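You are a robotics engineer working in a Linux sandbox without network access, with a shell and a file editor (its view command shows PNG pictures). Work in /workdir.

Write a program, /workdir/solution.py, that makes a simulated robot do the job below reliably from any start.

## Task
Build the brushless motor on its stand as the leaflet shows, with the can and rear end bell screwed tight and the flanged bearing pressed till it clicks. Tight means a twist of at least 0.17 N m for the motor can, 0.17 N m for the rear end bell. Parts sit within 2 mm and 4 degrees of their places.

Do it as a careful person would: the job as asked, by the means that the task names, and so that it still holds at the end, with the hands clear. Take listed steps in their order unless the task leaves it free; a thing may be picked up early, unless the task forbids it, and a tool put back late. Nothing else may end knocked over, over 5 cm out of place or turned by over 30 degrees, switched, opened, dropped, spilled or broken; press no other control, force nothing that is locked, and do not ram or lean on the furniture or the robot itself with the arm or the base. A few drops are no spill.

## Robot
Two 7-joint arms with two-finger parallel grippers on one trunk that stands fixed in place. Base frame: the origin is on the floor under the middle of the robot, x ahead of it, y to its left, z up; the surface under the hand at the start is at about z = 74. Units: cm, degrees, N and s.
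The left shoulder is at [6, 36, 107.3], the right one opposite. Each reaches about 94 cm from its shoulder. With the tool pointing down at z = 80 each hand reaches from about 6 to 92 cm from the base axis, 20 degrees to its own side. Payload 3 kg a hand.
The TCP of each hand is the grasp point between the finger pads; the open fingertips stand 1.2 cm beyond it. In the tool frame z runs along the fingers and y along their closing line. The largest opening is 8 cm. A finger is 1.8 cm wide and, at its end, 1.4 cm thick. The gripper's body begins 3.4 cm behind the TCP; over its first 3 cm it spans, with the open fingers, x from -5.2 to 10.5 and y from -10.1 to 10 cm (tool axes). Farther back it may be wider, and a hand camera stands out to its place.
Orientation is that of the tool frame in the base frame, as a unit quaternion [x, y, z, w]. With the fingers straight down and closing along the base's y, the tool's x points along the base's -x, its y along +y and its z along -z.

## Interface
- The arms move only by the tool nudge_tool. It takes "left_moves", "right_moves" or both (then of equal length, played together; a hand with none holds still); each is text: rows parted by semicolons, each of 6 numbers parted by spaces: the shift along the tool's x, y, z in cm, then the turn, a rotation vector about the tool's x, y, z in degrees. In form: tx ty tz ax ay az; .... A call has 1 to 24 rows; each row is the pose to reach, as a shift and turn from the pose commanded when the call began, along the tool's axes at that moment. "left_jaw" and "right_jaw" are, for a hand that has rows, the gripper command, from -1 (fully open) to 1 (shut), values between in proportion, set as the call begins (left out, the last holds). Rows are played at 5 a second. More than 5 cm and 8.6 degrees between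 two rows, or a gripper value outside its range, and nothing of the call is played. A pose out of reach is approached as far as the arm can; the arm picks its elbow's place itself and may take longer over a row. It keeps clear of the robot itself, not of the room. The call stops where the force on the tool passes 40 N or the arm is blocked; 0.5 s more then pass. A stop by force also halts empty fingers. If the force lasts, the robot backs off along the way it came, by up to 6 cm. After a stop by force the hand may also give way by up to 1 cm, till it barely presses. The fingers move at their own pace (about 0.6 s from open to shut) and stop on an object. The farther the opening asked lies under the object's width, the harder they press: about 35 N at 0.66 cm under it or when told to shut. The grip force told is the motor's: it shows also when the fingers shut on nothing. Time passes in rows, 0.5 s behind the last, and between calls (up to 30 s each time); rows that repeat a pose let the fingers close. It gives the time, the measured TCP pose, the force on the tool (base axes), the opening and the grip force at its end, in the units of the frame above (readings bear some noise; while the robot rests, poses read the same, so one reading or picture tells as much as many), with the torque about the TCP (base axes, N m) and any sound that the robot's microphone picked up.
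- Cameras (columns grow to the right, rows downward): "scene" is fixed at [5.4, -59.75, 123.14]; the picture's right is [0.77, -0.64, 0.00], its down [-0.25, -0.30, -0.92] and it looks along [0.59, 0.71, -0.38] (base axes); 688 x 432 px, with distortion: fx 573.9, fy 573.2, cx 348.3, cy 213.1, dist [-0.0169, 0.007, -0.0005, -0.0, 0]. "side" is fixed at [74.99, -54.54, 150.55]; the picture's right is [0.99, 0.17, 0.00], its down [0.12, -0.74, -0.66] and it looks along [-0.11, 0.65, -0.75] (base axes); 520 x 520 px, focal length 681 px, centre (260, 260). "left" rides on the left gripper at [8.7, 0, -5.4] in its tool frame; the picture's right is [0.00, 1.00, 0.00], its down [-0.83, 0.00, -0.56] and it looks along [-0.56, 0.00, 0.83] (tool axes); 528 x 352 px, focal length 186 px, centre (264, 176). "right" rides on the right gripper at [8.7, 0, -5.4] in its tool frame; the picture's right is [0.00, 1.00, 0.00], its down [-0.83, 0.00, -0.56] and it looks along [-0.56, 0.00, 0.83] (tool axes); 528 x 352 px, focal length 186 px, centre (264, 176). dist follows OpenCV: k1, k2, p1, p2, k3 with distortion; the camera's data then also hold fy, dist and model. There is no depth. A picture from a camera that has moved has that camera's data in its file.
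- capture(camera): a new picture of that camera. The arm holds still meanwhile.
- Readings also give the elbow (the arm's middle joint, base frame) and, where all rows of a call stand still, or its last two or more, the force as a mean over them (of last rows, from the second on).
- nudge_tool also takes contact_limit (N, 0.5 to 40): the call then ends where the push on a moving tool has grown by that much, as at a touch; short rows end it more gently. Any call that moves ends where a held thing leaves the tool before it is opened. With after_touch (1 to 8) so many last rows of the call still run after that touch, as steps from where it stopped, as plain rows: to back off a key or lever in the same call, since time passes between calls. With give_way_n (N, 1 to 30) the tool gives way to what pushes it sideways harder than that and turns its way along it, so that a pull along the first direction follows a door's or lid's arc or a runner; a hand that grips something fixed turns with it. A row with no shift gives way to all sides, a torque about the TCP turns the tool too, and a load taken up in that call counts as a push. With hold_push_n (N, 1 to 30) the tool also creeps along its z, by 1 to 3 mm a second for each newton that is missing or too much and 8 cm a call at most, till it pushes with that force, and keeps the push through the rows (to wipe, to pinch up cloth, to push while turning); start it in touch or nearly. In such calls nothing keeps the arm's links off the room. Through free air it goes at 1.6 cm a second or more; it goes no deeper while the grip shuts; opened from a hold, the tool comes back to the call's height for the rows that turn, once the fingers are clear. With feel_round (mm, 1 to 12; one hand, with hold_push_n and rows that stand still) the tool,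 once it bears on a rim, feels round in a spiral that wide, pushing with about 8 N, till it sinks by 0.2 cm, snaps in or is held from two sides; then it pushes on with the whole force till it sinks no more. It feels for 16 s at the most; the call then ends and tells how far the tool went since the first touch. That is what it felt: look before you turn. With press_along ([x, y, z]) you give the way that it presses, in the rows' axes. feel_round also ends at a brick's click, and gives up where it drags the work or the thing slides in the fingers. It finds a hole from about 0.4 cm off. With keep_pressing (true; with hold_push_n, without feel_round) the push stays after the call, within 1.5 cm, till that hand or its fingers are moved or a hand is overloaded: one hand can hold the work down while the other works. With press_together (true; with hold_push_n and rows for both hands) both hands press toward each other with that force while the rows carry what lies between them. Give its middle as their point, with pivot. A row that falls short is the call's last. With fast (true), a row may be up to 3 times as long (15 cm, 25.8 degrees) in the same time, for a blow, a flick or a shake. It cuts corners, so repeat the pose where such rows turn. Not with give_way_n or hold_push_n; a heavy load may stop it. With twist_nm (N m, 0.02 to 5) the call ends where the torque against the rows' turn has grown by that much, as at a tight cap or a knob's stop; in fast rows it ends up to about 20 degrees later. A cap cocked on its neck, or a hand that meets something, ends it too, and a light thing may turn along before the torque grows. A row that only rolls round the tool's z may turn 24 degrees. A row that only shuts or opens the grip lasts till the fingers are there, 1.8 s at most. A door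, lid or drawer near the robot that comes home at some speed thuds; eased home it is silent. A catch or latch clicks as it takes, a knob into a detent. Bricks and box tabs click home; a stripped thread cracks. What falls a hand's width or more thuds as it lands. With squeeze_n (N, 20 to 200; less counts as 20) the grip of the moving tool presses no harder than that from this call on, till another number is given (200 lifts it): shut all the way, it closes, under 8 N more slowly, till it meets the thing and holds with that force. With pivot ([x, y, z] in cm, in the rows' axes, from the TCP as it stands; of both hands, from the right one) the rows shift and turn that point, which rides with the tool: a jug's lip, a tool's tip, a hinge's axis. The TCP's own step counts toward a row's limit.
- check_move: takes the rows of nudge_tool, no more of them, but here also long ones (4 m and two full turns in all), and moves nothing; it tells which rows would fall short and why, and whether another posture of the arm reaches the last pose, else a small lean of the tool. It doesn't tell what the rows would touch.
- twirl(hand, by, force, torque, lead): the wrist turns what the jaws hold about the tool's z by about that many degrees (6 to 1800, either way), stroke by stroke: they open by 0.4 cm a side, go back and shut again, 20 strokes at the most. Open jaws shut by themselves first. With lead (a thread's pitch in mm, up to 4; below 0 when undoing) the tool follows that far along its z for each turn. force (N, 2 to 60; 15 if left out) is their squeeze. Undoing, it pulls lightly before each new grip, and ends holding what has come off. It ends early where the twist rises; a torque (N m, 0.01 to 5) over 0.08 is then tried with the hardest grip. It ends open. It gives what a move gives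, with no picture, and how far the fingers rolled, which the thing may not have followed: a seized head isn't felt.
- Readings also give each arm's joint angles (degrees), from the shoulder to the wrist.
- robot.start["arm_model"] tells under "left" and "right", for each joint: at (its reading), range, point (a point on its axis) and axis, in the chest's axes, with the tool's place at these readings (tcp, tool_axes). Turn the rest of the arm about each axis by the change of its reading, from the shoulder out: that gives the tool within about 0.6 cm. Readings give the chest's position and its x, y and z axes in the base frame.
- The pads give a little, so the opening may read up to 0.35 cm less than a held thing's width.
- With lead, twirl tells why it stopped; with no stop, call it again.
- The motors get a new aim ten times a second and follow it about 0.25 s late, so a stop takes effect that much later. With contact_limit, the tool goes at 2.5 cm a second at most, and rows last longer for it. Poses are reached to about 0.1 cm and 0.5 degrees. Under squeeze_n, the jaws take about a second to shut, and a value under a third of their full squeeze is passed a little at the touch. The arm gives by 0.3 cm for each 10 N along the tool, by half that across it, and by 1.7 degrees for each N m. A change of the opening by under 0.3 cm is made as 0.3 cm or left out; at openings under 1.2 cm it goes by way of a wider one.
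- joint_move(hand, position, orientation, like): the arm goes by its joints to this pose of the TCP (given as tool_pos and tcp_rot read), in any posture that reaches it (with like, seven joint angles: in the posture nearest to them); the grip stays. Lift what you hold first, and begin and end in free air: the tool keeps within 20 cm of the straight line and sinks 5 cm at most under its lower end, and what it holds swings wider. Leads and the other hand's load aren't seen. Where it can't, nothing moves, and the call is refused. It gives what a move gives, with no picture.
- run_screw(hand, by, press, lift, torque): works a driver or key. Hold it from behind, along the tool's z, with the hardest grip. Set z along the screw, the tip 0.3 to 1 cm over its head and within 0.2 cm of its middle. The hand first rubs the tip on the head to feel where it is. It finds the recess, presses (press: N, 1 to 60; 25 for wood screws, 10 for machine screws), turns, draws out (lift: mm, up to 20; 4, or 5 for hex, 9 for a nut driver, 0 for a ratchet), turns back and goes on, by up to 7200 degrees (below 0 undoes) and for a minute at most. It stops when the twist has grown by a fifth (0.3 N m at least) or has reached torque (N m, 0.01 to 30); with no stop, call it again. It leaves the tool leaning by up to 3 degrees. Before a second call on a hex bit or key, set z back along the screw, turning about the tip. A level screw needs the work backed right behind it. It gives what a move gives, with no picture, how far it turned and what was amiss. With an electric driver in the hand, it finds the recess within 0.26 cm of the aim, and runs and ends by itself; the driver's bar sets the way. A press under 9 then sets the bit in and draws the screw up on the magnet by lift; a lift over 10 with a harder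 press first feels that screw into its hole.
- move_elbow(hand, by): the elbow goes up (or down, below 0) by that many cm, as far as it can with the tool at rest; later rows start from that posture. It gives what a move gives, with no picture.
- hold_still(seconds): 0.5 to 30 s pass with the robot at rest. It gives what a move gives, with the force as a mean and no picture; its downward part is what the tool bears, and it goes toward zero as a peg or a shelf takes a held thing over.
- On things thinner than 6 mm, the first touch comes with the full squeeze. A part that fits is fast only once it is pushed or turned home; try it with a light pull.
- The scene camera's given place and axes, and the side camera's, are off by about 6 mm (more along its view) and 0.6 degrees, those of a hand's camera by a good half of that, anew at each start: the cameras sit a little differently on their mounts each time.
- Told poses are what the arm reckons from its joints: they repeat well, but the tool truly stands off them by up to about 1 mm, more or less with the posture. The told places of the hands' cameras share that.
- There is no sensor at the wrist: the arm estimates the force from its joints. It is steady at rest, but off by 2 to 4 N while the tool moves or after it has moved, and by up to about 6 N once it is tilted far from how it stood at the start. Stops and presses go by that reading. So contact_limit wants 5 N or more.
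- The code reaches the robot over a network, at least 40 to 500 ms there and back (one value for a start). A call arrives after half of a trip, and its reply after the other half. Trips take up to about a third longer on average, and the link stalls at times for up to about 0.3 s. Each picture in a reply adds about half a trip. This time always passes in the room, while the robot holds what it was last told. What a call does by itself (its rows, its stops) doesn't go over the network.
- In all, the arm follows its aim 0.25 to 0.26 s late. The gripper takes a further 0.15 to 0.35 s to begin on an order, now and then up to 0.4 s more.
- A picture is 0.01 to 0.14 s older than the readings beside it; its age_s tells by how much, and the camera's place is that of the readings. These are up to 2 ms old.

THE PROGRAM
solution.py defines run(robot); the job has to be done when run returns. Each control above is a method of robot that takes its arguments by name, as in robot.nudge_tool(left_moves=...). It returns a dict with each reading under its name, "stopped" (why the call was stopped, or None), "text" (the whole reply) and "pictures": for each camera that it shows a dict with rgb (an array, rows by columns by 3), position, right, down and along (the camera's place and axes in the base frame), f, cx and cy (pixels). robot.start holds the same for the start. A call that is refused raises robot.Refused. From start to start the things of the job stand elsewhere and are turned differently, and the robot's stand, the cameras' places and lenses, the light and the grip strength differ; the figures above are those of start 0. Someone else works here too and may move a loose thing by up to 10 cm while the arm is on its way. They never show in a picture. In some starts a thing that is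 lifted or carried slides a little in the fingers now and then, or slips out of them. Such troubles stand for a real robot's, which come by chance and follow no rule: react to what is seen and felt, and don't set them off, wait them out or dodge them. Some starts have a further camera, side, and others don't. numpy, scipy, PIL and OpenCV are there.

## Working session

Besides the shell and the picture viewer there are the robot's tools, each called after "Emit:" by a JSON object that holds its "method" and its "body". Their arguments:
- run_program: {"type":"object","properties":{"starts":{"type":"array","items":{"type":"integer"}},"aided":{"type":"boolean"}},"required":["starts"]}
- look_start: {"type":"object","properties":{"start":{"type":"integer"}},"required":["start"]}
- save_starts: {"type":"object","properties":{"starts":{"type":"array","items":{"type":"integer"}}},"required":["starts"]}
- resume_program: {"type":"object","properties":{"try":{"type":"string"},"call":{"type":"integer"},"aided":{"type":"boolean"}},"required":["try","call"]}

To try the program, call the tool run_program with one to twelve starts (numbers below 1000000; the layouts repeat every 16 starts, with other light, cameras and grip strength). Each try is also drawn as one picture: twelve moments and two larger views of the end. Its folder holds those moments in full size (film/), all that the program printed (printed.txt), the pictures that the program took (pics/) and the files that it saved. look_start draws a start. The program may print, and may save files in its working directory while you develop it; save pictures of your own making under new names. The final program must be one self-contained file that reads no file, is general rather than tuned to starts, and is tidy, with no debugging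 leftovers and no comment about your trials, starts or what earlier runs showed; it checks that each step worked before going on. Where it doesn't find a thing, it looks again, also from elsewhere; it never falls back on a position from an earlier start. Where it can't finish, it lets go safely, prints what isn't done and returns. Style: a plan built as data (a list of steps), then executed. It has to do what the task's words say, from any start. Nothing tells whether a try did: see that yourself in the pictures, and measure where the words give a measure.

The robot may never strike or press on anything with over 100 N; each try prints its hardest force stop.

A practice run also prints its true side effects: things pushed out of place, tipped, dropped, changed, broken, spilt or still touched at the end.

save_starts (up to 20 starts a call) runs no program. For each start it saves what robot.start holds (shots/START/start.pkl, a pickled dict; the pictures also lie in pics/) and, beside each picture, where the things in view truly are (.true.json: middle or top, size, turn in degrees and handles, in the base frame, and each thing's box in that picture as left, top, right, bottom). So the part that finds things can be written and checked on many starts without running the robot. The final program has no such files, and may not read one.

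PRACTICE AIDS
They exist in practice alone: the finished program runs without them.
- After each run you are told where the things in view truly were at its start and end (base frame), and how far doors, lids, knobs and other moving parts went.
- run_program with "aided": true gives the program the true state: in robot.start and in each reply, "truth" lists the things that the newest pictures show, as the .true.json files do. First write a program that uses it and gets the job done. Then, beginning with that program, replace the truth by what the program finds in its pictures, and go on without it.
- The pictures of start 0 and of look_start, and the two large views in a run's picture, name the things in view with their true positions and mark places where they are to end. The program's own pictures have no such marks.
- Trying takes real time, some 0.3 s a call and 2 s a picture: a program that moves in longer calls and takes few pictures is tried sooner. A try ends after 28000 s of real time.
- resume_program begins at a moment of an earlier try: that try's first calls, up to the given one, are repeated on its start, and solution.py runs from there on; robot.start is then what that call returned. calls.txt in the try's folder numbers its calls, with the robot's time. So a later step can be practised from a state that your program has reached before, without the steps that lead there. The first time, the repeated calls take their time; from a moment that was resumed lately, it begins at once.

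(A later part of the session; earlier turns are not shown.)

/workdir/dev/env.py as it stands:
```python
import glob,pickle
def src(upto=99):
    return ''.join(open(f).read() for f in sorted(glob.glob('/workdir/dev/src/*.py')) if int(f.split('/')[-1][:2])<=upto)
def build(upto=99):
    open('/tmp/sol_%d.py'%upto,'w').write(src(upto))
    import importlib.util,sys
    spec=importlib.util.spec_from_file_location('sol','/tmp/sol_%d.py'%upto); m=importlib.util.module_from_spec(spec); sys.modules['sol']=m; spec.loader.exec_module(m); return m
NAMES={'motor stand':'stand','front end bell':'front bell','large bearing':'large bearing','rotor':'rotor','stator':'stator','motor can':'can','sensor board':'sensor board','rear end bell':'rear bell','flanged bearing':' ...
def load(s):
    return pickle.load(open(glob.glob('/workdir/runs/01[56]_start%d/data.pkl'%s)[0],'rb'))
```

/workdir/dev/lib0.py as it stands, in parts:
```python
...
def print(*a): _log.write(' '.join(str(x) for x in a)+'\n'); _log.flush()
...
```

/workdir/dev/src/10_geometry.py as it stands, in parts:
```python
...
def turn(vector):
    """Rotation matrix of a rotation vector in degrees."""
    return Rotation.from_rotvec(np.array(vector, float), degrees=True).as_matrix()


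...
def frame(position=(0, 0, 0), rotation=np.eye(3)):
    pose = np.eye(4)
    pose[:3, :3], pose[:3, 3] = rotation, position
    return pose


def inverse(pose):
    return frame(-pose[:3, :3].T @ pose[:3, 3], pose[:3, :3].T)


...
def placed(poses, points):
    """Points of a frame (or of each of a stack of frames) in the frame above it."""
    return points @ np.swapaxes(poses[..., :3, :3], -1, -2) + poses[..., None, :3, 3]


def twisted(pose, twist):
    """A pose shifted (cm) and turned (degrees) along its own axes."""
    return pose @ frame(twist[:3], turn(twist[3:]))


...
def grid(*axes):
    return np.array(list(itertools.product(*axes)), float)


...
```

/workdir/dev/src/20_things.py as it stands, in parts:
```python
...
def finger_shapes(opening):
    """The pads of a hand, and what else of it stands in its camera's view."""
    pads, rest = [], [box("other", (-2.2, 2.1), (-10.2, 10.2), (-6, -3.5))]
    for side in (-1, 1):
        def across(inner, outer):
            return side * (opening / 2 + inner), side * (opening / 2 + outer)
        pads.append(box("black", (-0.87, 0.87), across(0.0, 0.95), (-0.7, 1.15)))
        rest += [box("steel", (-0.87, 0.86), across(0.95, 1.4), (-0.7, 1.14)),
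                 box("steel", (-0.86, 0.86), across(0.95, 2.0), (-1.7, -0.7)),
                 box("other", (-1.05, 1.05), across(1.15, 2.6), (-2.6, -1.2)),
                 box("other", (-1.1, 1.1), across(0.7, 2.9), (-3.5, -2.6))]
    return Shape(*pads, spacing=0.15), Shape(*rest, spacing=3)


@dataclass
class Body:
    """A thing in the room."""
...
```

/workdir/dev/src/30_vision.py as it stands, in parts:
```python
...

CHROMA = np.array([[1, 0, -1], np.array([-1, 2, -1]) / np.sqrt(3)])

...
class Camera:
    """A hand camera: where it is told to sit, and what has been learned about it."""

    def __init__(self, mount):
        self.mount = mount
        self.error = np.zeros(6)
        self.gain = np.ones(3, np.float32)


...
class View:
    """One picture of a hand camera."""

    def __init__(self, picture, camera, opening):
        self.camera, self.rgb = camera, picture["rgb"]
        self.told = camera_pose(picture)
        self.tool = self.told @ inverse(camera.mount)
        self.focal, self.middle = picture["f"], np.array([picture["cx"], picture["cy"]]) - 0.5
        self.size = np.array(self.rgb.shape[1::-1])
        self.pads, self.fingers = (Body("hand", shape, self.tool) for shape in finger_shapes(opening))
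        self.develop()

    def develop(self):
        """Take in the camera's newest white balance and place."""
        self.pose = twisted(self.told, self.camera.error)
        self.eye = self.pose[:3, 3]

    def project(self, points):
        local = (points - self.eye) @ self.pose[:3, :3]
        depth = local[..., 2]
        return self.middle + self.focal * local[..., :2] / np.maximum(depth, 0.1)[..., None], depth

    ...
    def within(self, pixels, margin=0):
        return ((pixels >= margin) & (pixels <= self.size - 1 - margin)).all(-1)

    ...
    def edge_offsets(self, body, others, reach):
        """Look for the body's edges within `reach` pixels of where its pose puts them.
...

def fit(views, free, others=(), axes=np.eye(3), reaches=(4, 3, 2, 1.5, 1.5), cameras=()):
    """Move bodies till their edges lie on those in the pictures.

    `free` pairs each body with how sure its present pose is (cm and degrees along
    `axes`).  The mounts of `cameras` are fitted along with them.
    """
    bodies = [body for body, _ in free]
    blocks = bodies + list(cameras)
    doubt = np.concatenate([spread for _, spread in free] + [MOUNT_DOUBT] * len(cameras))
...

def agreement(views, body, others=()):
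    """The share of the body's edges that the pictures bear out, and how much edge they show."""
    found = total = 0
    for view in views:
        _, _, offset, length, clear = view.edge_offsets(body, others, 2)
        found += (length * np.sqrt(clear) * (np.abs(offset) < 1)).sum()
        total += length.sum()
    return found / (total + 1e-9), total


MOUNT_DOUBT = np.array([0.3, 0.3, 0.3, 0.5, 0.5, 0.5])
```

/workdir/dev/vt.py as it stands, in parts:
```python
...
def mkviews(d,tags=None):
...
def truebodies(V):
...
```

View /workdir/v/a.png

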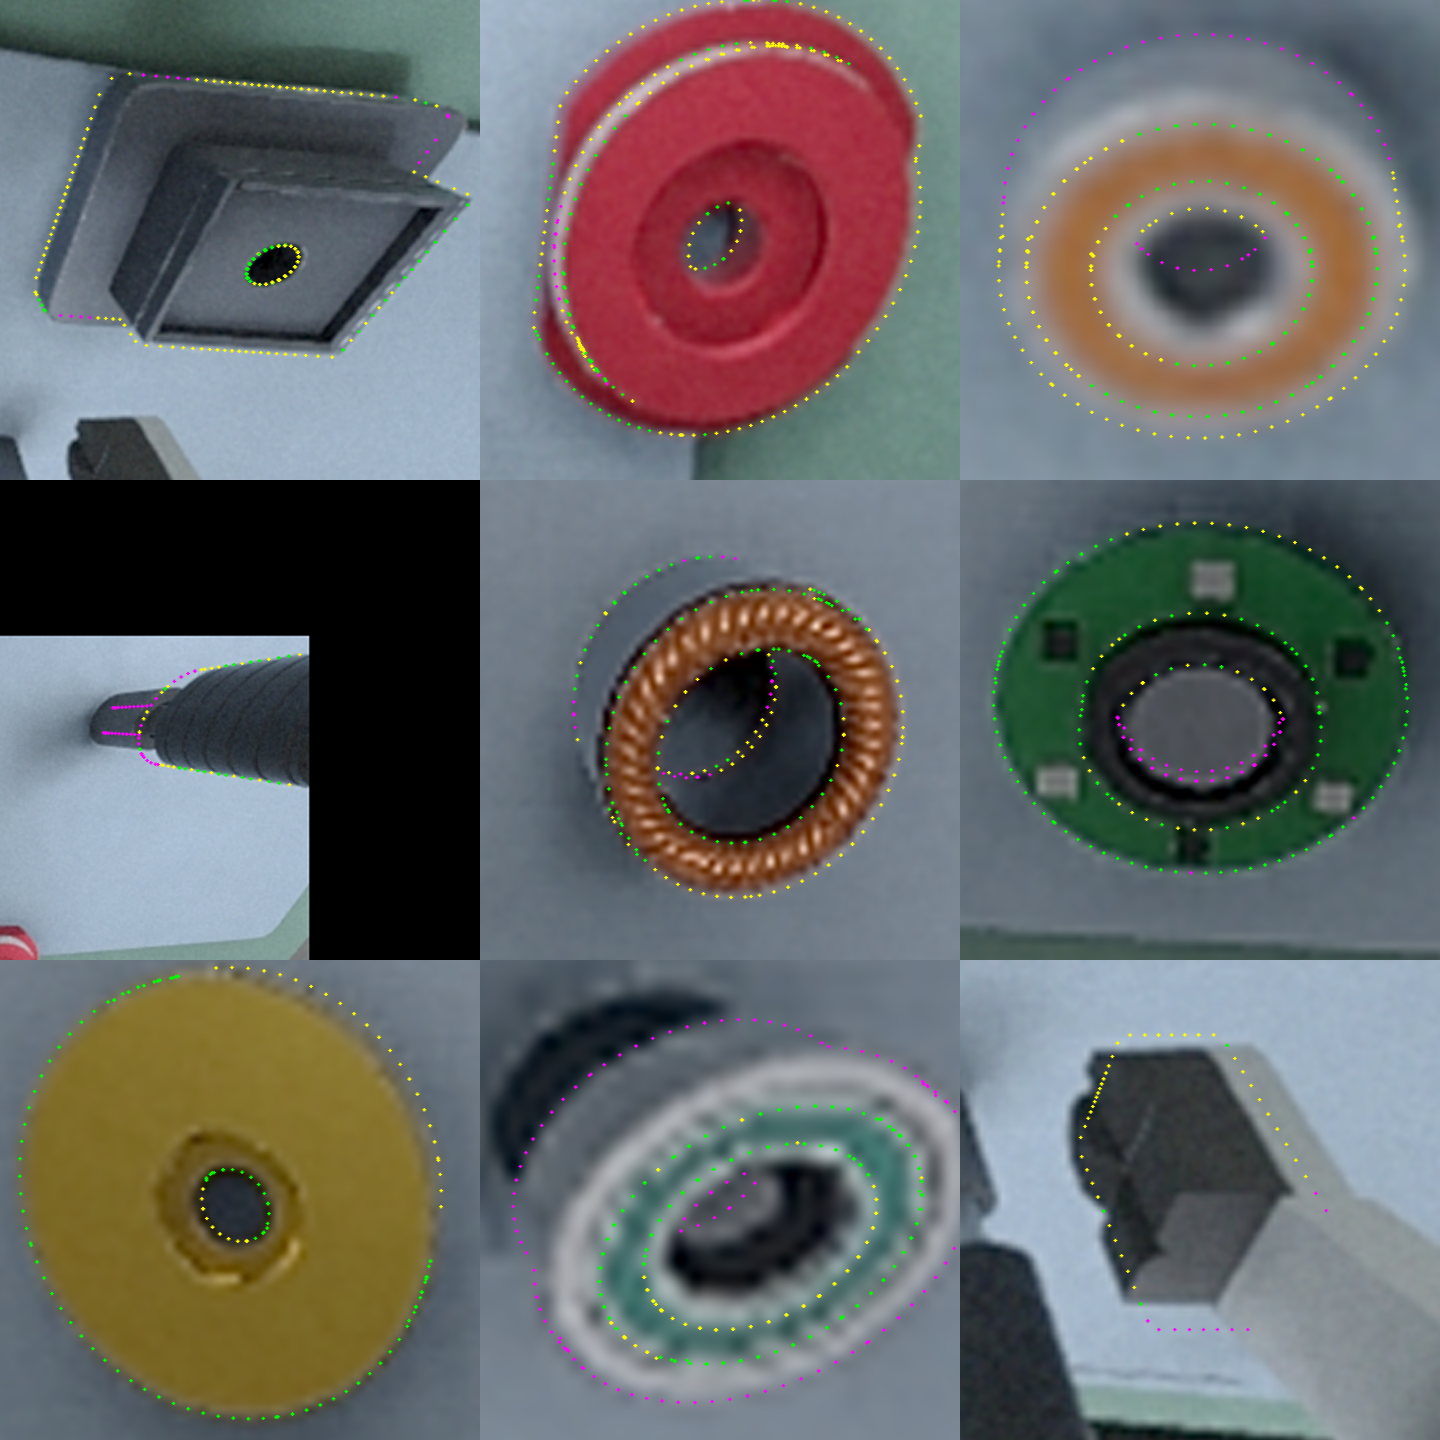

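```bash
cd /workdir/dev && python - <<'E'
s=open('src/30_vision.py').read()
s=s.replace('''    """A hand camera: where it is told to sit, and what has been learned about it."""

''','''    """A hand camera: where it is told to sit, and what has been learned about it."""
    doubt = (0.3, 0.3, 0.5, 0.5, 0.5, 0.5)

''')
s=s.replace('''    """One picture of a hand camera."""

''','''    """One picture of a hand camera; its own error is that of the arm's reckoning."""
    doubt = (0.025, 0.025, 0.025, 0.04, 0.04, 0.04)

''')
s=s.replace('''        self.pads, self.fingers = (Body("hand", shape, self.tool) for shape in finger_shapes(opening))
        self.develop()

    def develop(self):
        """Take in the camera's newest white balance and place."""
        self.pose = twisted(self.told, self.camera.error)
        self.eye = self.pose[:3, 3]
''','''        self.pads, self.fingers = (Body("hand", shape, self.tool) for shape in finger_shapes(opening))
        self.error = np.zeros(6)
        self.update()

    def update(self):
        """Take in what has been learned about the camera's place."""
        truly = twisted(self.told, self.error)
        self.pads.pose = self.fingers.pose = truly @ inverse(self.camera.mount)
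        self.pose = twisted(truly, self.camera.error)
        self.eye = self.pose[:3, 3]
''')
a=s.index('def fit('); b=s.index('def agreement')
s=s[:a]+'''def fit(views, free, others=(), axes=np.eye(3), reaches=(4, 3, 2, 1.5, 1.5), calibrate=False):
    """Move bodies till their edges lie on those in the pictures.

    `free` pairs each body with the doubt of its present pose (cm and degrees along
    `axes`).  To calibrate, the cameras' mounts and the views' places are fitted too.
    """
    bodies = [body for body, _ in free]
    eyes = list(dict.fromkeys(view.camera for view in views)) + list(views) if calibrate else []
    doubt = np.concatenate([doubt for _, doubt in free] + [eye.doubt for eye in eyes])
    moved = np.concatenate([np.zeros(6 * len(bodies))] + [eye.error for eye in eyes])
    for reach in reaches:
        rows, offsets, weights = [], [], []
        for view in views:
            for body in bodies + [view.pads] * calibrate:
                points, slope, offset, length, clear = view.edge_offsets(body, [*bodies, *others], reach)
                row = np.zeros((len(points), len(bodies + eyes), 6))
                for number, block in enumerate(bodies + eyes):
                    if block is body:
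                        row[:, number] = motion_rows(points - body.centre, slope, axes)
                    elif block is view.camera or (block is view and body is not view.pads):
                        row[:, number] = -motion_rows(points - view.eye, slope, view.pose[:3, :3])
                rows.append(row.reshape(len(points), len(doubt)))
                offsets.append(offset)
                weights.append(EDGE_WEIGHT * length * clear)
        rows, offsets, weights = (np.concatenate(column) for column in (rows, offsets, weights))
        step = np.zeros(len(doubt))
        for _ in range(4):
            weighted = rows.T * (weights / (1 + ((offsets - rows @ step) / (0.3 * reach)) ** 2))
            step = np.linalg.solve(weighted @ rows + np.diag(doubt ** -2.0), weighted @ offsets - moved / doubt ** 2)
        moved += step
        for body, twist in zip(bodies, step.reshape(-1, 6)):
            body.pose = frame(body.centre + axes @ twist[:3], turn(axes @ twist[3:]) @ body.pose[:3, :3])
        for eye, error in zip(eyes, moved.reshape(-1, 6)[len(bodies):]):
            eye.error = error.copy()
        for view in views:
            view.update()


def motion_rows(arms, slope, axes):
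    """How far edge points move in the picture for a shift along and a turn about the axes."""
    return np.c_[slope @ axes, np.radians(np.cross(arms, slope)) @ axes]


'''+s[b:]
s=s.replace('\n\nMOUNT_DOUBT = np.array([0.3, 0.3, 0.3, 0.5, 0.5, 0.5])\n','')
s=s.replace("CHROMA = np","EDGE_WEIGHT = 1.0\nCHROMA = np")
open('src/30_vision.py','w').write(s)
s=open('src/20_things.py').read()
s=s.replace("@dataclass\nclass Body","@dataclass(eq=False)\nclass Body")
s=s.replace('''box("black", (-0.87, 0.87), across(0.0, 0.95), (-0.7, 1.15))''','''box("black", (-0.87, 0.87), across(0.0, 0.85), (-0.6, 1.0))''').replace('across(0.95, 1.4), (-0.7, 1.14)','across(0.85, 1.3), (-0.6, 0.99)').replace('across(0.95, 2.0), (-1.7, -0.7)','across(0.85, 2.0), (-1.7, -0.6)')
open('src/20_things.py','w').write(s)
E
cat > t4.py <<'E'
from vt import *
import time,sys
from collections import defaultdict
np.set_printoptions(precision=3,suppress=True,linewidth=200)
View.doubt=(.06,.06,.06,.1,.1,.1)
old=View.edge_offsets
def eo(self,body,others,reach):
    r=old(self,body,others,reach)
    return (*r[:4],r[4]*0) if body is self.pads else r
G=defaultdict(list); ims=[]
for st in map(int,sys.argv[1:]):
    d=load(st); cams,V=mkviews(d); B=truebodies(V)
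    B={n:b for n,b in B.items() if b.tilt<2}
    for h,c in cams.items():
        v=[v for v in V if v.hand==h][0]; px=v.project(placed(B['board'].pose,grid(range(-12,13),range(-19,20),[0])))[0]; px=px[v.within(px)].astype(int)
        c.gain=(np.array([115,128,142])/np.median(v.rgb[px[:,1],px[:,0]],0)).astype(np.float32)
    View.edge_offsets=eo
    fit(V,[(b,[.04,.04,.01,.05,.05,1 if n!='board' else .4]) for n,b in B.items()],calibrate=True,reaches=(8,6,4,3,2,1.5,1.5))
    View.edge_offsets=old
    print(st,*[(h,c.error) for h,c in cams.items()])
    if st in (1,9):
        for v in V: print('   ',v.hand,v.tag,v.pose[:3,:3]@v.error[:3],v.pose[:3,:3]@v.error[3:])
    print('   ',*['%s %.2f'%(n[:7],agreement(V,b,list(B.values()))[0]) for n,b in B.items()])
    for v in V:
        for n,b in list(B.items())+[('pads',v.pads)]:
            P,sl,off,ln,cl=v.edge_offsets(b,list(B.values()),2.5)
            q=placed(inverse(b.pose),P); g=sl@b.pose[:3,:3]; sh=b.shape
            for p,gg,o,w in zip(q,g,off,ln*cl):
                z=round(p[2],3) if min(abs(np.r_[sh.low,sh.high]-p[2]))<1e-6 else None
                r=np.hypot(*p[:2]); key=None
                for sol in sh.solids:
                    for sec in (sol.outer,sol.inner):
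                        f=p[:2]-sol.middle
                        if abs(r-sec[0])<1e-6: key=('r',sec[0]); nn=np.r_[p[:2]/r,0]
                        elif abs(abs(f[0])-sec[1])<1e-6 and sec[1]>0: key=('x',round(p[0] if n=='pads' else abs(p[0]),2)); nn=X*(1 if n=='pads' else np.sign(p[0]))
                        elif abs(abs(f[1])-sec[2])<1e-6 and sec[2]>0: key=('y',round(abs(p[1]),1 if n=='pads' else 2)); nn=Y*np.sign(p[1])
                if key: G[(n,*key,z)].append((gg@nn,gg[2],o,w))
for k in sorted(G,key=str):
    a=np.array(G[k]); J=a[:,:2].copy(); o=a[:,2]; w=a[:,3]
    if w.sum()<40: continue
    if k[3] is None: J[:,1]=0
    x=np.zeros(2)
    for _ in range(8):
        ww=w/(1+((o-J@x)/.5)**2); H=(J.T*ww)@J; x=np.linalg.solve(H+np.eye(2)*.004*H[0,0],(J.T*ww)@o)
    print(k,'n',len(a),'clear %.0f'%w.sum(),'-> %.3f'%(k[2]+x[0]),'z',None if k[3] is None else round(k[3]+x[1],3),'mad %.2f'%np.median(abs(o-J@x)[w>.1]))
E
python t4.py 0 1 6 9 2 3 4 5 11 12
```

```text
0 ('left', array([ 0.135, -0.011,  0.266,  0.544,  0.229,  0.119])) ('right', array([-0.114, -0.14 , -0.405,  0.036,  0.34 ,  0.008]))
    stand 0.60 front b 0.87 large b 0.67 rotor 0.42 stator 0.72 sensor  0.68 flanged 0.25 board 0.11
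1 ('left', array([-0.317,  0.164,  0.029,  0.207, -0.141,  0.204])) ('right', array([ 0.188, -0.172,  0.47 ,  0.121, -0.049, -0.039]))
    left over [0.024 0.043 0.028] [ 0.04  -0.023  0.007]
    left A [ 0.043  0.044 -0.016] [ 0.072 -0.027  0.026]
    left D [0.057 0.1   0.02 ] [ 0.092 -0.029 -0.059]
    left B [-0.033  0.095  0.048] [ 0.159 -0.019  0.   ]
    left C [ 0.066  0.079 -0.044] [ 0.266  0.02  -0.058]
    left cal [ 0.089  0.148 -0.032] [ 0.187 -0.051 -0.012]
    left cal [ 0.012  0.122 -0.024] [ 0.066 -0.013  0.02 ]
    left cal [ 0.057  0.091 -0.005] [0.085 0.029 0.088]
    left cal [ 0.09   0.082 -0.022] [ 0.016 -0.02  -0.124]
    left cal [ 0.012  0.027 -0.004] [ 0.162 -0.103  0.023]
    left cal [0.074 0.118 0.072] [ 0.108 -0.09   0.037]
    right over [ 0.018 -0.068  0.021] [-0.165 -0.025 -0.051]
    right A [ 0.004 -0.023  0.031] [-0.107  0.048 -0.027]
    right D [ 0.013 -0.12  -0.005] [-0.107 -0.016  0.058]
    right B [-0.047 -0.089  0.027] [-0.099  0.083  0.016]
    right C [-0.021 -0.074 -0.018] [-0.236  0.095  0.065]
    right cal [ 0.061 -0.111 -0.04 ] [-0.131  0.059  0.105]
    right cal [-0.01  -0.099  0.012] [-0.085  0.098 -0.018]
    right cal [ 0.026 -0.046 -0.01 ] [-0.093  0.053 -0.101]
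    right cal [ 0.051 -0.053  0.   ] [-0.044  0.019  0.121]
    right cal [-0.004 -0.105 -0.007] [-0.18   0.003 -0.004]
    right cal [ 0.047 -0.023 -0.007] [-0.034 -0.031 -0.048]
    stand 0.72 front b 0.79 large b 0.67 rotor 0.41 stator 0.74 sensor  0.71 rear be 0.89 flanged 0.42 board 0.07
6 ('left', array([-0.121, -0.228,  0.33 ,  0.161, -0.33 ,  0.119])) ('right', array([-0.056, -0.356, -0.878, -0.073,  0.26 , -0.254]))
    stand 0.74 front b 0.82 large b 0.67 rotor 0.42 sensor  0.70 rear be 0.91 flanged 0.26 board 0.12
9 ('left', array([ 0.012, -0.139, -0.58 ,  0.023,  0.396, -0.144])) ('right', array([ 0.029, -0.17 ,  0.106,  0.013,  0.245, -0.261]))
    left over [-0.024  0.001  0.038] [ 0.046 -0.009 -0.042]
    left A [-0.045  0.01   0.029] [0.105 0.027 0.016]
    left D [-0.004  0.068  0.   ] [0.074 0.003 0.037]
    left B [-0.06   0.051  0.011] [ 0.052  0.007 -0.001]
    left C [-0.079  0.    -0.013] [ 0.091  0.027 -0.039]
    left cal [ 0.038  0.056 -0.033] [ 0.078  0.007 -0.098]
    left cal [0.003 0.076 0.014] [ 0.064  0.005 -0.029]
    left cal [-0.017  0.04   0.001] [-0.021  0.055  0.072]
    left cal [-0.006  0.065 -0.029] [ 0.05  -0.101  0.01 ]
    left cal [-0.02  -0.002 -0.009] [ 0.096 -0.037 -0.028]
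    left cal [0.057 0.042 0.035] [ 0.015 -0.013  0.063]
    right over [-0.062 -0.047  0.026] [0.023 0.051 0.018]
    right A [-0.033 -0.044  0.018] [ 0.029  0.012 -0.062]
    right D [ 0.005 -0.031  0.045] [-0.032  0.025  0.045]
    right B [-0.043 -0.039  0.006] [-0.023  0.018 -0.002]
    right C [-0.05  -0.024  0.026] [ 0.042 -0.007  0.124]
    right cal [ 0.001 -0.096 -0.059] [-0.083  0.051  0.102]
    right cal [-0.015 -0.064 -0.021] [-0.006  0.04   0.005]
    right cal [ 0.04  -0.013 -0.015] [-0.053  0.04  -0.141]
    right cal [ 0.022 -0.069 -0.013] [-0.078 -0.04   0.017]
    right cal [-0.019 -0.039  0.032] [-0.046  0.055  0.013]
    right cal [ 0.062 -0.053  0.005] [-0.02  -0.042 -0.102]
    stand 0.61 front b 0.85 large b 0.67 rotor 0.43 stator 0.74 sensor  0.69 rear be 0.93 flanged 0.34 board 0.09
2 ('left', array([ 0.019,  0.136, -0.4  ,  0.148,  0.007,  0.105])) ('right', array([ 0.047,  0.121, -0.864,  0.135, -0.215,  0.195]))
    stand 0.70 large b 0.66 rotor 0.47 stator 0.78 sensor  0.68 rear be 0.90 flanged 0.17 board 0.10
3 ('left', array([-0.065, -0.075,  0.456,  0.507, -0.164,  0.071])) ('right', array([-0.159, -0.275, -0.373,  0.243, -0.043,  0.209]))
    stand 0.64 front b 0.77 large b 0.66 rotor 0.47 stator 0.76 sensor  0.66 flanged 0.19 board 0.10
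4 ('left', array([ 0.045,  0.159, -0.363, -0.062, -0.078,  0.067])) ('right', array([-0.279, -0.234,  0.048,  0.068,  0.182,  0.32 ]))
    stand 0.61 front b 0.81 large b 0.68 rotor 0.45 stator 0.76 sensor  0.66 flanged 0.32 board 0.08
5 ('left', array([-0.123,  0.053, -0.595, -0.026, -0.493,  0.445])) ('right', array([-0.124,  0.021,  0.051, -0.006, -0.103, -0.03 ]))
    stand 0.78 front b 0.80 large b 0.67 rotor 0.45 stator 0.78 sensor  0.66 rear be 0.88 flanged 0.30 board 0.08
11 ('left', array([-0.04 , -0.037, -0.946, -0.076,  0.032,  0.313])) ('right', array([ 0.112,  0.054, -0.491,  0.254,  0.02 , -0.001]))
    stand 0.80 large b 0.70 rotor 0.50 stator 0.78 sensor  0.70 rear be 0.94 flanged 0.25 board 0.12
12 ('left', array([-0.347, -0.166, -0.102, -0.245, -0.096,  0.035])) ('right', array([-0.336,  0.294, -0.177, -0.049, -0.071,  0.144]))
    stand 0.70 front b 0.71 large b 0.66 rotor 0.49 stator 0.76 sensor  0.68 rear be 0.90 flanged 0.14 board 0.09
('board', 'x', np.float64(14.0), np.float64(0.0)) n 8134 clear 267 -> 14.060 z -0.066 mad 0.90
('board', 'y', np.float64(21.0), np.float64(0.0)) n 4948 clear 80 -> 21.097 z -0.064 mad 1.94
('flanged bearing', 'r', 0.52, None) n 876 clear 68 -> 0.437 z None mad 0.24
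('flanged bearing', 'r', 0.52, np.float64(0.35)) n 10188 clear 1616 -> 0.474 z 0.36 mad 0.49
('flanged bearing', 'r', 0.72, None) n 918 clear 52 -> 0.709 z None mad 0.15
('flanged bearing', 'r', 0.72, np.float64(0.35)) n 13854 clear 1579 -> 0.702 z 0.35 mad 0.24
('flanged bearing', 'r', 0.8, np.float64(0.2)) n 1259 clear 53 -> 0.817 z 0.176 mad 0.13
('front bell', 'r', 0.5, np.float64(-0.8)) n 241 clear 174 -> 0.540 z -0.598 mad 0.90
('front bell', 'r', 0.5, np.float64(0.4)) n 235 clear 192 -> 0.492 z 0.336 mad 0.20
('front bell', 'r', 2.08, None) n 233 clear 128 -> 2.031 z None mad 0.39
('front bell', 'r', 2.08, np.float64(0.1)) n 5316 clear 2788 -> 2.163 z 0.156 mad 0.17
('front bell', 'r', 2.08, np.float64(0.4)) n 699 clear 391 -> 2.011 z 0.453 mad 0.64
('front bell', 'r', 2.08, np.float64(0.72)) n 3759 clear 2657 -> 2.022 z 0.701 mad 0.28
('front bell', 'r', 2.08, np.float64(0.8)) n 3847 clear 2557 -> 2.029 z 0.792 mad 0.23
('front bell', 'r', 2.1, None) n 174 clear 44 -> 2.173 z None mad 0.40
('front bell', 'r', 2.1, np.float64(0.1)) n 3517 clear 1964 -> 2.162 z 0.162 mad 0.19
('front bell', 'r', 2.1, np.float64(0.72)) n 3696 clear 2282 -> 2.036 z 0.732 mad 0.25
('front bell', 'r', 2.5, None) n 486 clear 269 -> 2.484 z None mad 0.21
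('front bell', 'r', 2.5, np.float64(-0.8)) n 2408 clear 1604 -> 2.456 z -0.801 mad 0.26
('front bell', 'r', 2.5, np.float64(0.1)) n 2154 clear 1429 -> 2.506 z 0.045 mad 0.21
('front bell', 'y', np.float64(2.1), np.float64(-0.8)) n 1404 clear 1003 -> 2.072 z -0.802 mad 0.29
('front bell', 'y', np.float64(2.1), np.float64(0.1)) n 742 clear 369 -> 2.091 z 0.094 mad 0.22
('large bearing', 'r', 0.43, np.float64(-0.35)) n 814 clear 190 -> 0.631 z 0.015 mad 0.22
('large bearing', 'r', 0.43, np.float64(0.35)) n 808 clear 350 -> 0.560 z 0.328 mad 0.18
('large bearing', 'r', 0.6, None) n 1016 clear 243 -> 0.557 z None mad 0.27
('large bearing', 'r', 0.6, np.float64(0.35)) n 9838 clear 4176 -> 0.562 z 0.361 mad 0.31
('large bearing', 'r', 0.95, None) n 1168 clear 300 -> 0.925 z None mad 0.15
('large bearing', 'r', 0.95, np.float64(0.35)) n 14212 clear 6567 -> 0.936 z 0.371 mad 0.22
('large bearing', 'r', 1.1, None) n 1196 clear 142 -> 0.912 z None mad 0.19
('large bearing', 'r', 1.1, np.float64(-0.35)) n 4178 clear 401 -> 0.870 z 0.01 mad 0.13
('large bearing', 'r', 1.1, np.float64(0.35)) n 4914 clear 1265 -> 0.929 z 0.383 mad 0.16
('pads', 'x', np.float64(-0.87), None) n 2960 clear 2746 -> -0.788 z None mad 1.41
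('pads', 'x', np.float64(-0.87), np.float64(-0.6)) n 2072 clear 1799 -> -0.910 z -0.594 mad 1.30
('pads', 'x', np.float64(0.87), None) n 2960 clear 2770 -> 0.963 z None mad 1.66
('pads', 'x', np.float64(0.87), np.float64(1.0)) n 2072 clear 1846 -> 0.803 z 0.936 mad 0.75
('pads', 'y', np.float64(4.0), np.float64(1.0)) n 4436 clear 3940 -> 4.045 z 1.121 mad 1.40
('rear bell', 'r', 0.45, np.float64(0.2)) n 724 clear 598 -> 0.461 z 0.452 mad 0.21
('rear bell', 'r', 0.45, np.float64(0.6)) n 661 clear 557 -> 0.455 z 0.612 mad 0.20
('rear bell', 'r', 2.5, None) n 414 clear 317 -> 2.496 z None mad 0.24
('rear bell', 'r', 2.5, np.float64(-0.9)) n 2434 clear 1903 -> 2.444 z -0.906 mad 0.30
('rear bell', 'r', 2.5, np.float64(0.2)) n 466 clear 322 -> 2.483 z 0.246 mad 0.20
('rear bell', 'r', 2.5, np.float64(0.6)) n 1218 clear 894 -> 2.506 z 0.63 mad 0.13
('rear bell', 'r', 2.5, np.float64(0.9)) n 3547 clear 2785 -> 2.494 z 0.873 mad 0.15
('rotor', 'r', 0.4, None) n 2689 clear 191 -> 0.377 z None mad 0.29
('rotor', 'r', 0.4, np.float64(4.1)) n 186 clear 108 -> 0.374 z 4.1 mad 0.36
('rotor', 'r', 0.4, np.float64(5.0)) n 985 clear 247 -> 0.370 z 4.988 mad 0.30
('rotor', 'r', 0.75, None) n 1103 clear 749 -> 0.775 z None mad 0.22
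('rotor', 'r', 0.75, np.float64(2.9)) n 1663 clear 1207 -> 0.773 z 2.585 mad 0.33
('rotor', 'r', 0.75, np.float64(4.1)) n 1257 clear 806 -> 0.783 z 3.912 mad 0.29
('rotor', 'r', 1.15, None) n 3749 clear 2493 -> 1.118 z None mad 0.23
('rotor', 'r', 1.15, np.float64(-1.7)) n 2665 clear 1532 -> 1.052 z -1.617 mad 1.30
('rotor', 'r', 1.15, np.float64(2.9)) n 1637 clear 1024 -> 1.099 z 2.733 mad 0.66
('sensor board', 'r', 0.8, None) n 172 clear 43 -> 0.702 z None mad 0.14
('sensor board', 'r', 0.8, np.float64(-0.09)) n 3880 clear 438 -> 0.707 z -0.091 mad 0.24
('sensor board', 'r', 0.8, np.float64(-0.25)) n 1653 clear 473 -> 0.731 z 0.457 mad 0.99
('sensor board', 'r', 0.8, np.float64(0.25)) n 1810 clear 1256 -> 0.704 z 0.127 mad 0.19
('sensor board', 'r', 1.15, None) n 224 clear 107 -> 1.133 z None mad 0.30
('sensor board', 'r', 1.15, np.float64(-0.09)) n 2905 clear 2003 -> 1.145 z 0.033 mad 0.26
('sensor board', 'r', 1.15, np.float64(0.25)) n 3161 clear 1976 -> 1.140 z 0.182 mad 0.28
('sensor board', 'r', 2.0, None) n 222 clear 91 -> 1.997 z None mad 0.19
('sensor board', 'r', 2.0, np.float64(-0.09)) n 5940 clear 3412 -> 2.002 z -0.106 mad 0.20
('sensor board', 'r', 2.0, np.float64(-0.25)) n 5113 clear 3401 -> 2.004 z -0.191 mad 0.20
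('stand', 'r', 0.6, None) n 92 clear 60 -> 0.638 z None mad 0.27
('stand', 'r', 0.6, np.float64(-0.9)) n 125 clear 75 -> 0.658 z -1.314 mad 1.24
('stand', 'r', 0.6, np.float64(1.29)) n 2228 clear 1888 -> 0.643 z 1.303 mad 0.19
('stand', 'r', 0.62, None) n 108 clear 54 -> 0.649 z None mad 0.19
('stand', 'r', 0.62, np.float64(-0.9)) n 100 clear 59 -> 0.711 z -1.437 mad 1.82
('stand', 'r', 0.62, np.float64(1.29)) n 2649 clear 2350 -> 0.653 z 1.311 mad 0.22
('stand', 'r', 0.62, np.float64(1.3)) n 2631 clear 2332 -> 0.653 z 1.311 mad 0.22
('stand', 'r', 5.65, None) n 152 clear 98 -> 5.670 z None mad 0.23
('stand', 'r', 5.65, np.float64(-0.9)) n 300 clear 206 -> 5.688 z -0.634 mad 0.27
('stand', 'r', 5.65, np.float64(-1.9)) n 246 clear 200 -> 5.609 z -1.83 mad 0.21
('stand', 'x', np.float64(2.9), None) n 363 clear 274 -> 2.811 z None mad 0.49
('stand', 'x', np.float64(2.9), np.float64(1.9)) n 1080 clear 908 -> 2.814 z 1.861 mad 0.79
('stand', 'x', np.float64(4.5), None) n 80 clear 49 -> 4.535 z None mad 0.24
('stand', 'x', np.float64(4.5), np.float64(-0.9)) n 1749 clear 1106 -> 4.599 z -0.605 mad 0.28
('stand', 'x', np.float64(4.5), np.float64(-1.9)) n 1884 clear 1395 -> 4.516 z -1.873 mad 0.16
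('stand', 'y', np.float64(2.5), np.float64(1.9)) n 1495 clear 1252 -> 2.471 z 1.788 mad 0.71
('stand', 'y', np.float64(3.8), None) n 127 clear 79 -> 3.802 z None mad 0.24
('stand', 'y', np.float64(3.8), np.float64(-0.9)) n 1765 clear 1143 -> 3.865 z -0.595 mad 0.25
('stand', 'y', np.float64(3.8), np.float64(-1.9)) n 2335 clear 1640 -> 3.800 z -1.907 mad 0.26
('stator', 'r', 1.25, np.float64(-1.8)) n 318 clear 224 -> 1.397 z -2.011 mad 0.86
('stator', 'r', 1.25, np.float64(1.8)) n 250 clear 182 -> 1.275 z 2.003 mad 0.23
('stator', 'r', 1.3, None) n 96 clear 44 -> 1.283 z None mad 0.21
('stator', 'r', 1.3, np.float64(-2.28)) n 226 clear 62 -> 1.268 z -2.277 mad 0.37
('stator', 'r', 1.3, np.float64(1.8)) n 1698 clear 1441 -> 1.309 z 1.954 mad 0.32
('stator', 'r', 1.3, np.float64(2.28)) n 1395 clear 1186 -> 1.301 z 2.261 mad 0.20
('stator', 'r', 1.45, np.float64(2.4)) n 480 clear 399 -> 1.362 z 2.321 mad 0.20
('stator', 'r', 1.78, np.float64(-2.4)) n 536 clear 399 -> 1.880 z -2.25 mad 0.16
('stator', 'r', 1.78, np.float64(2.4)) n 873 clear 664 -> 1.781 z 2.338 mad 0.14
('stator', 'r', 1.93, None) n 360 clear 262 -> 1.942 z None mad 0.17
('stator', 'r', 1.93, np.float64(-2.28)) n 2332 clear 1687 -> 2.005 z -2.139 mad 0.24
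('stator', 'r', 1.93, np.float64(1.8)) n 2715 clear 2253 -> 1.924 z 1.797 mad 0.19
('stator', 'r', 1.93, np.float64(2.28)) n 2919 clear 2348 -> 1.924 z 2.214 mad 0.18
('stator', 'r', 2.0, None) n 1607 clear 1135 -> 1.977 z None mad 0.22
('stator', 'r', 2.0, np.float64(-1.8)) n 2924 clear 1744 -> 1.930 z -1.634 mad 0.54
('stator', 'r', 2.0, np.float64(1.8)) n 877 clear 631 -> 2.001 z 1.781 mad 0.21
```

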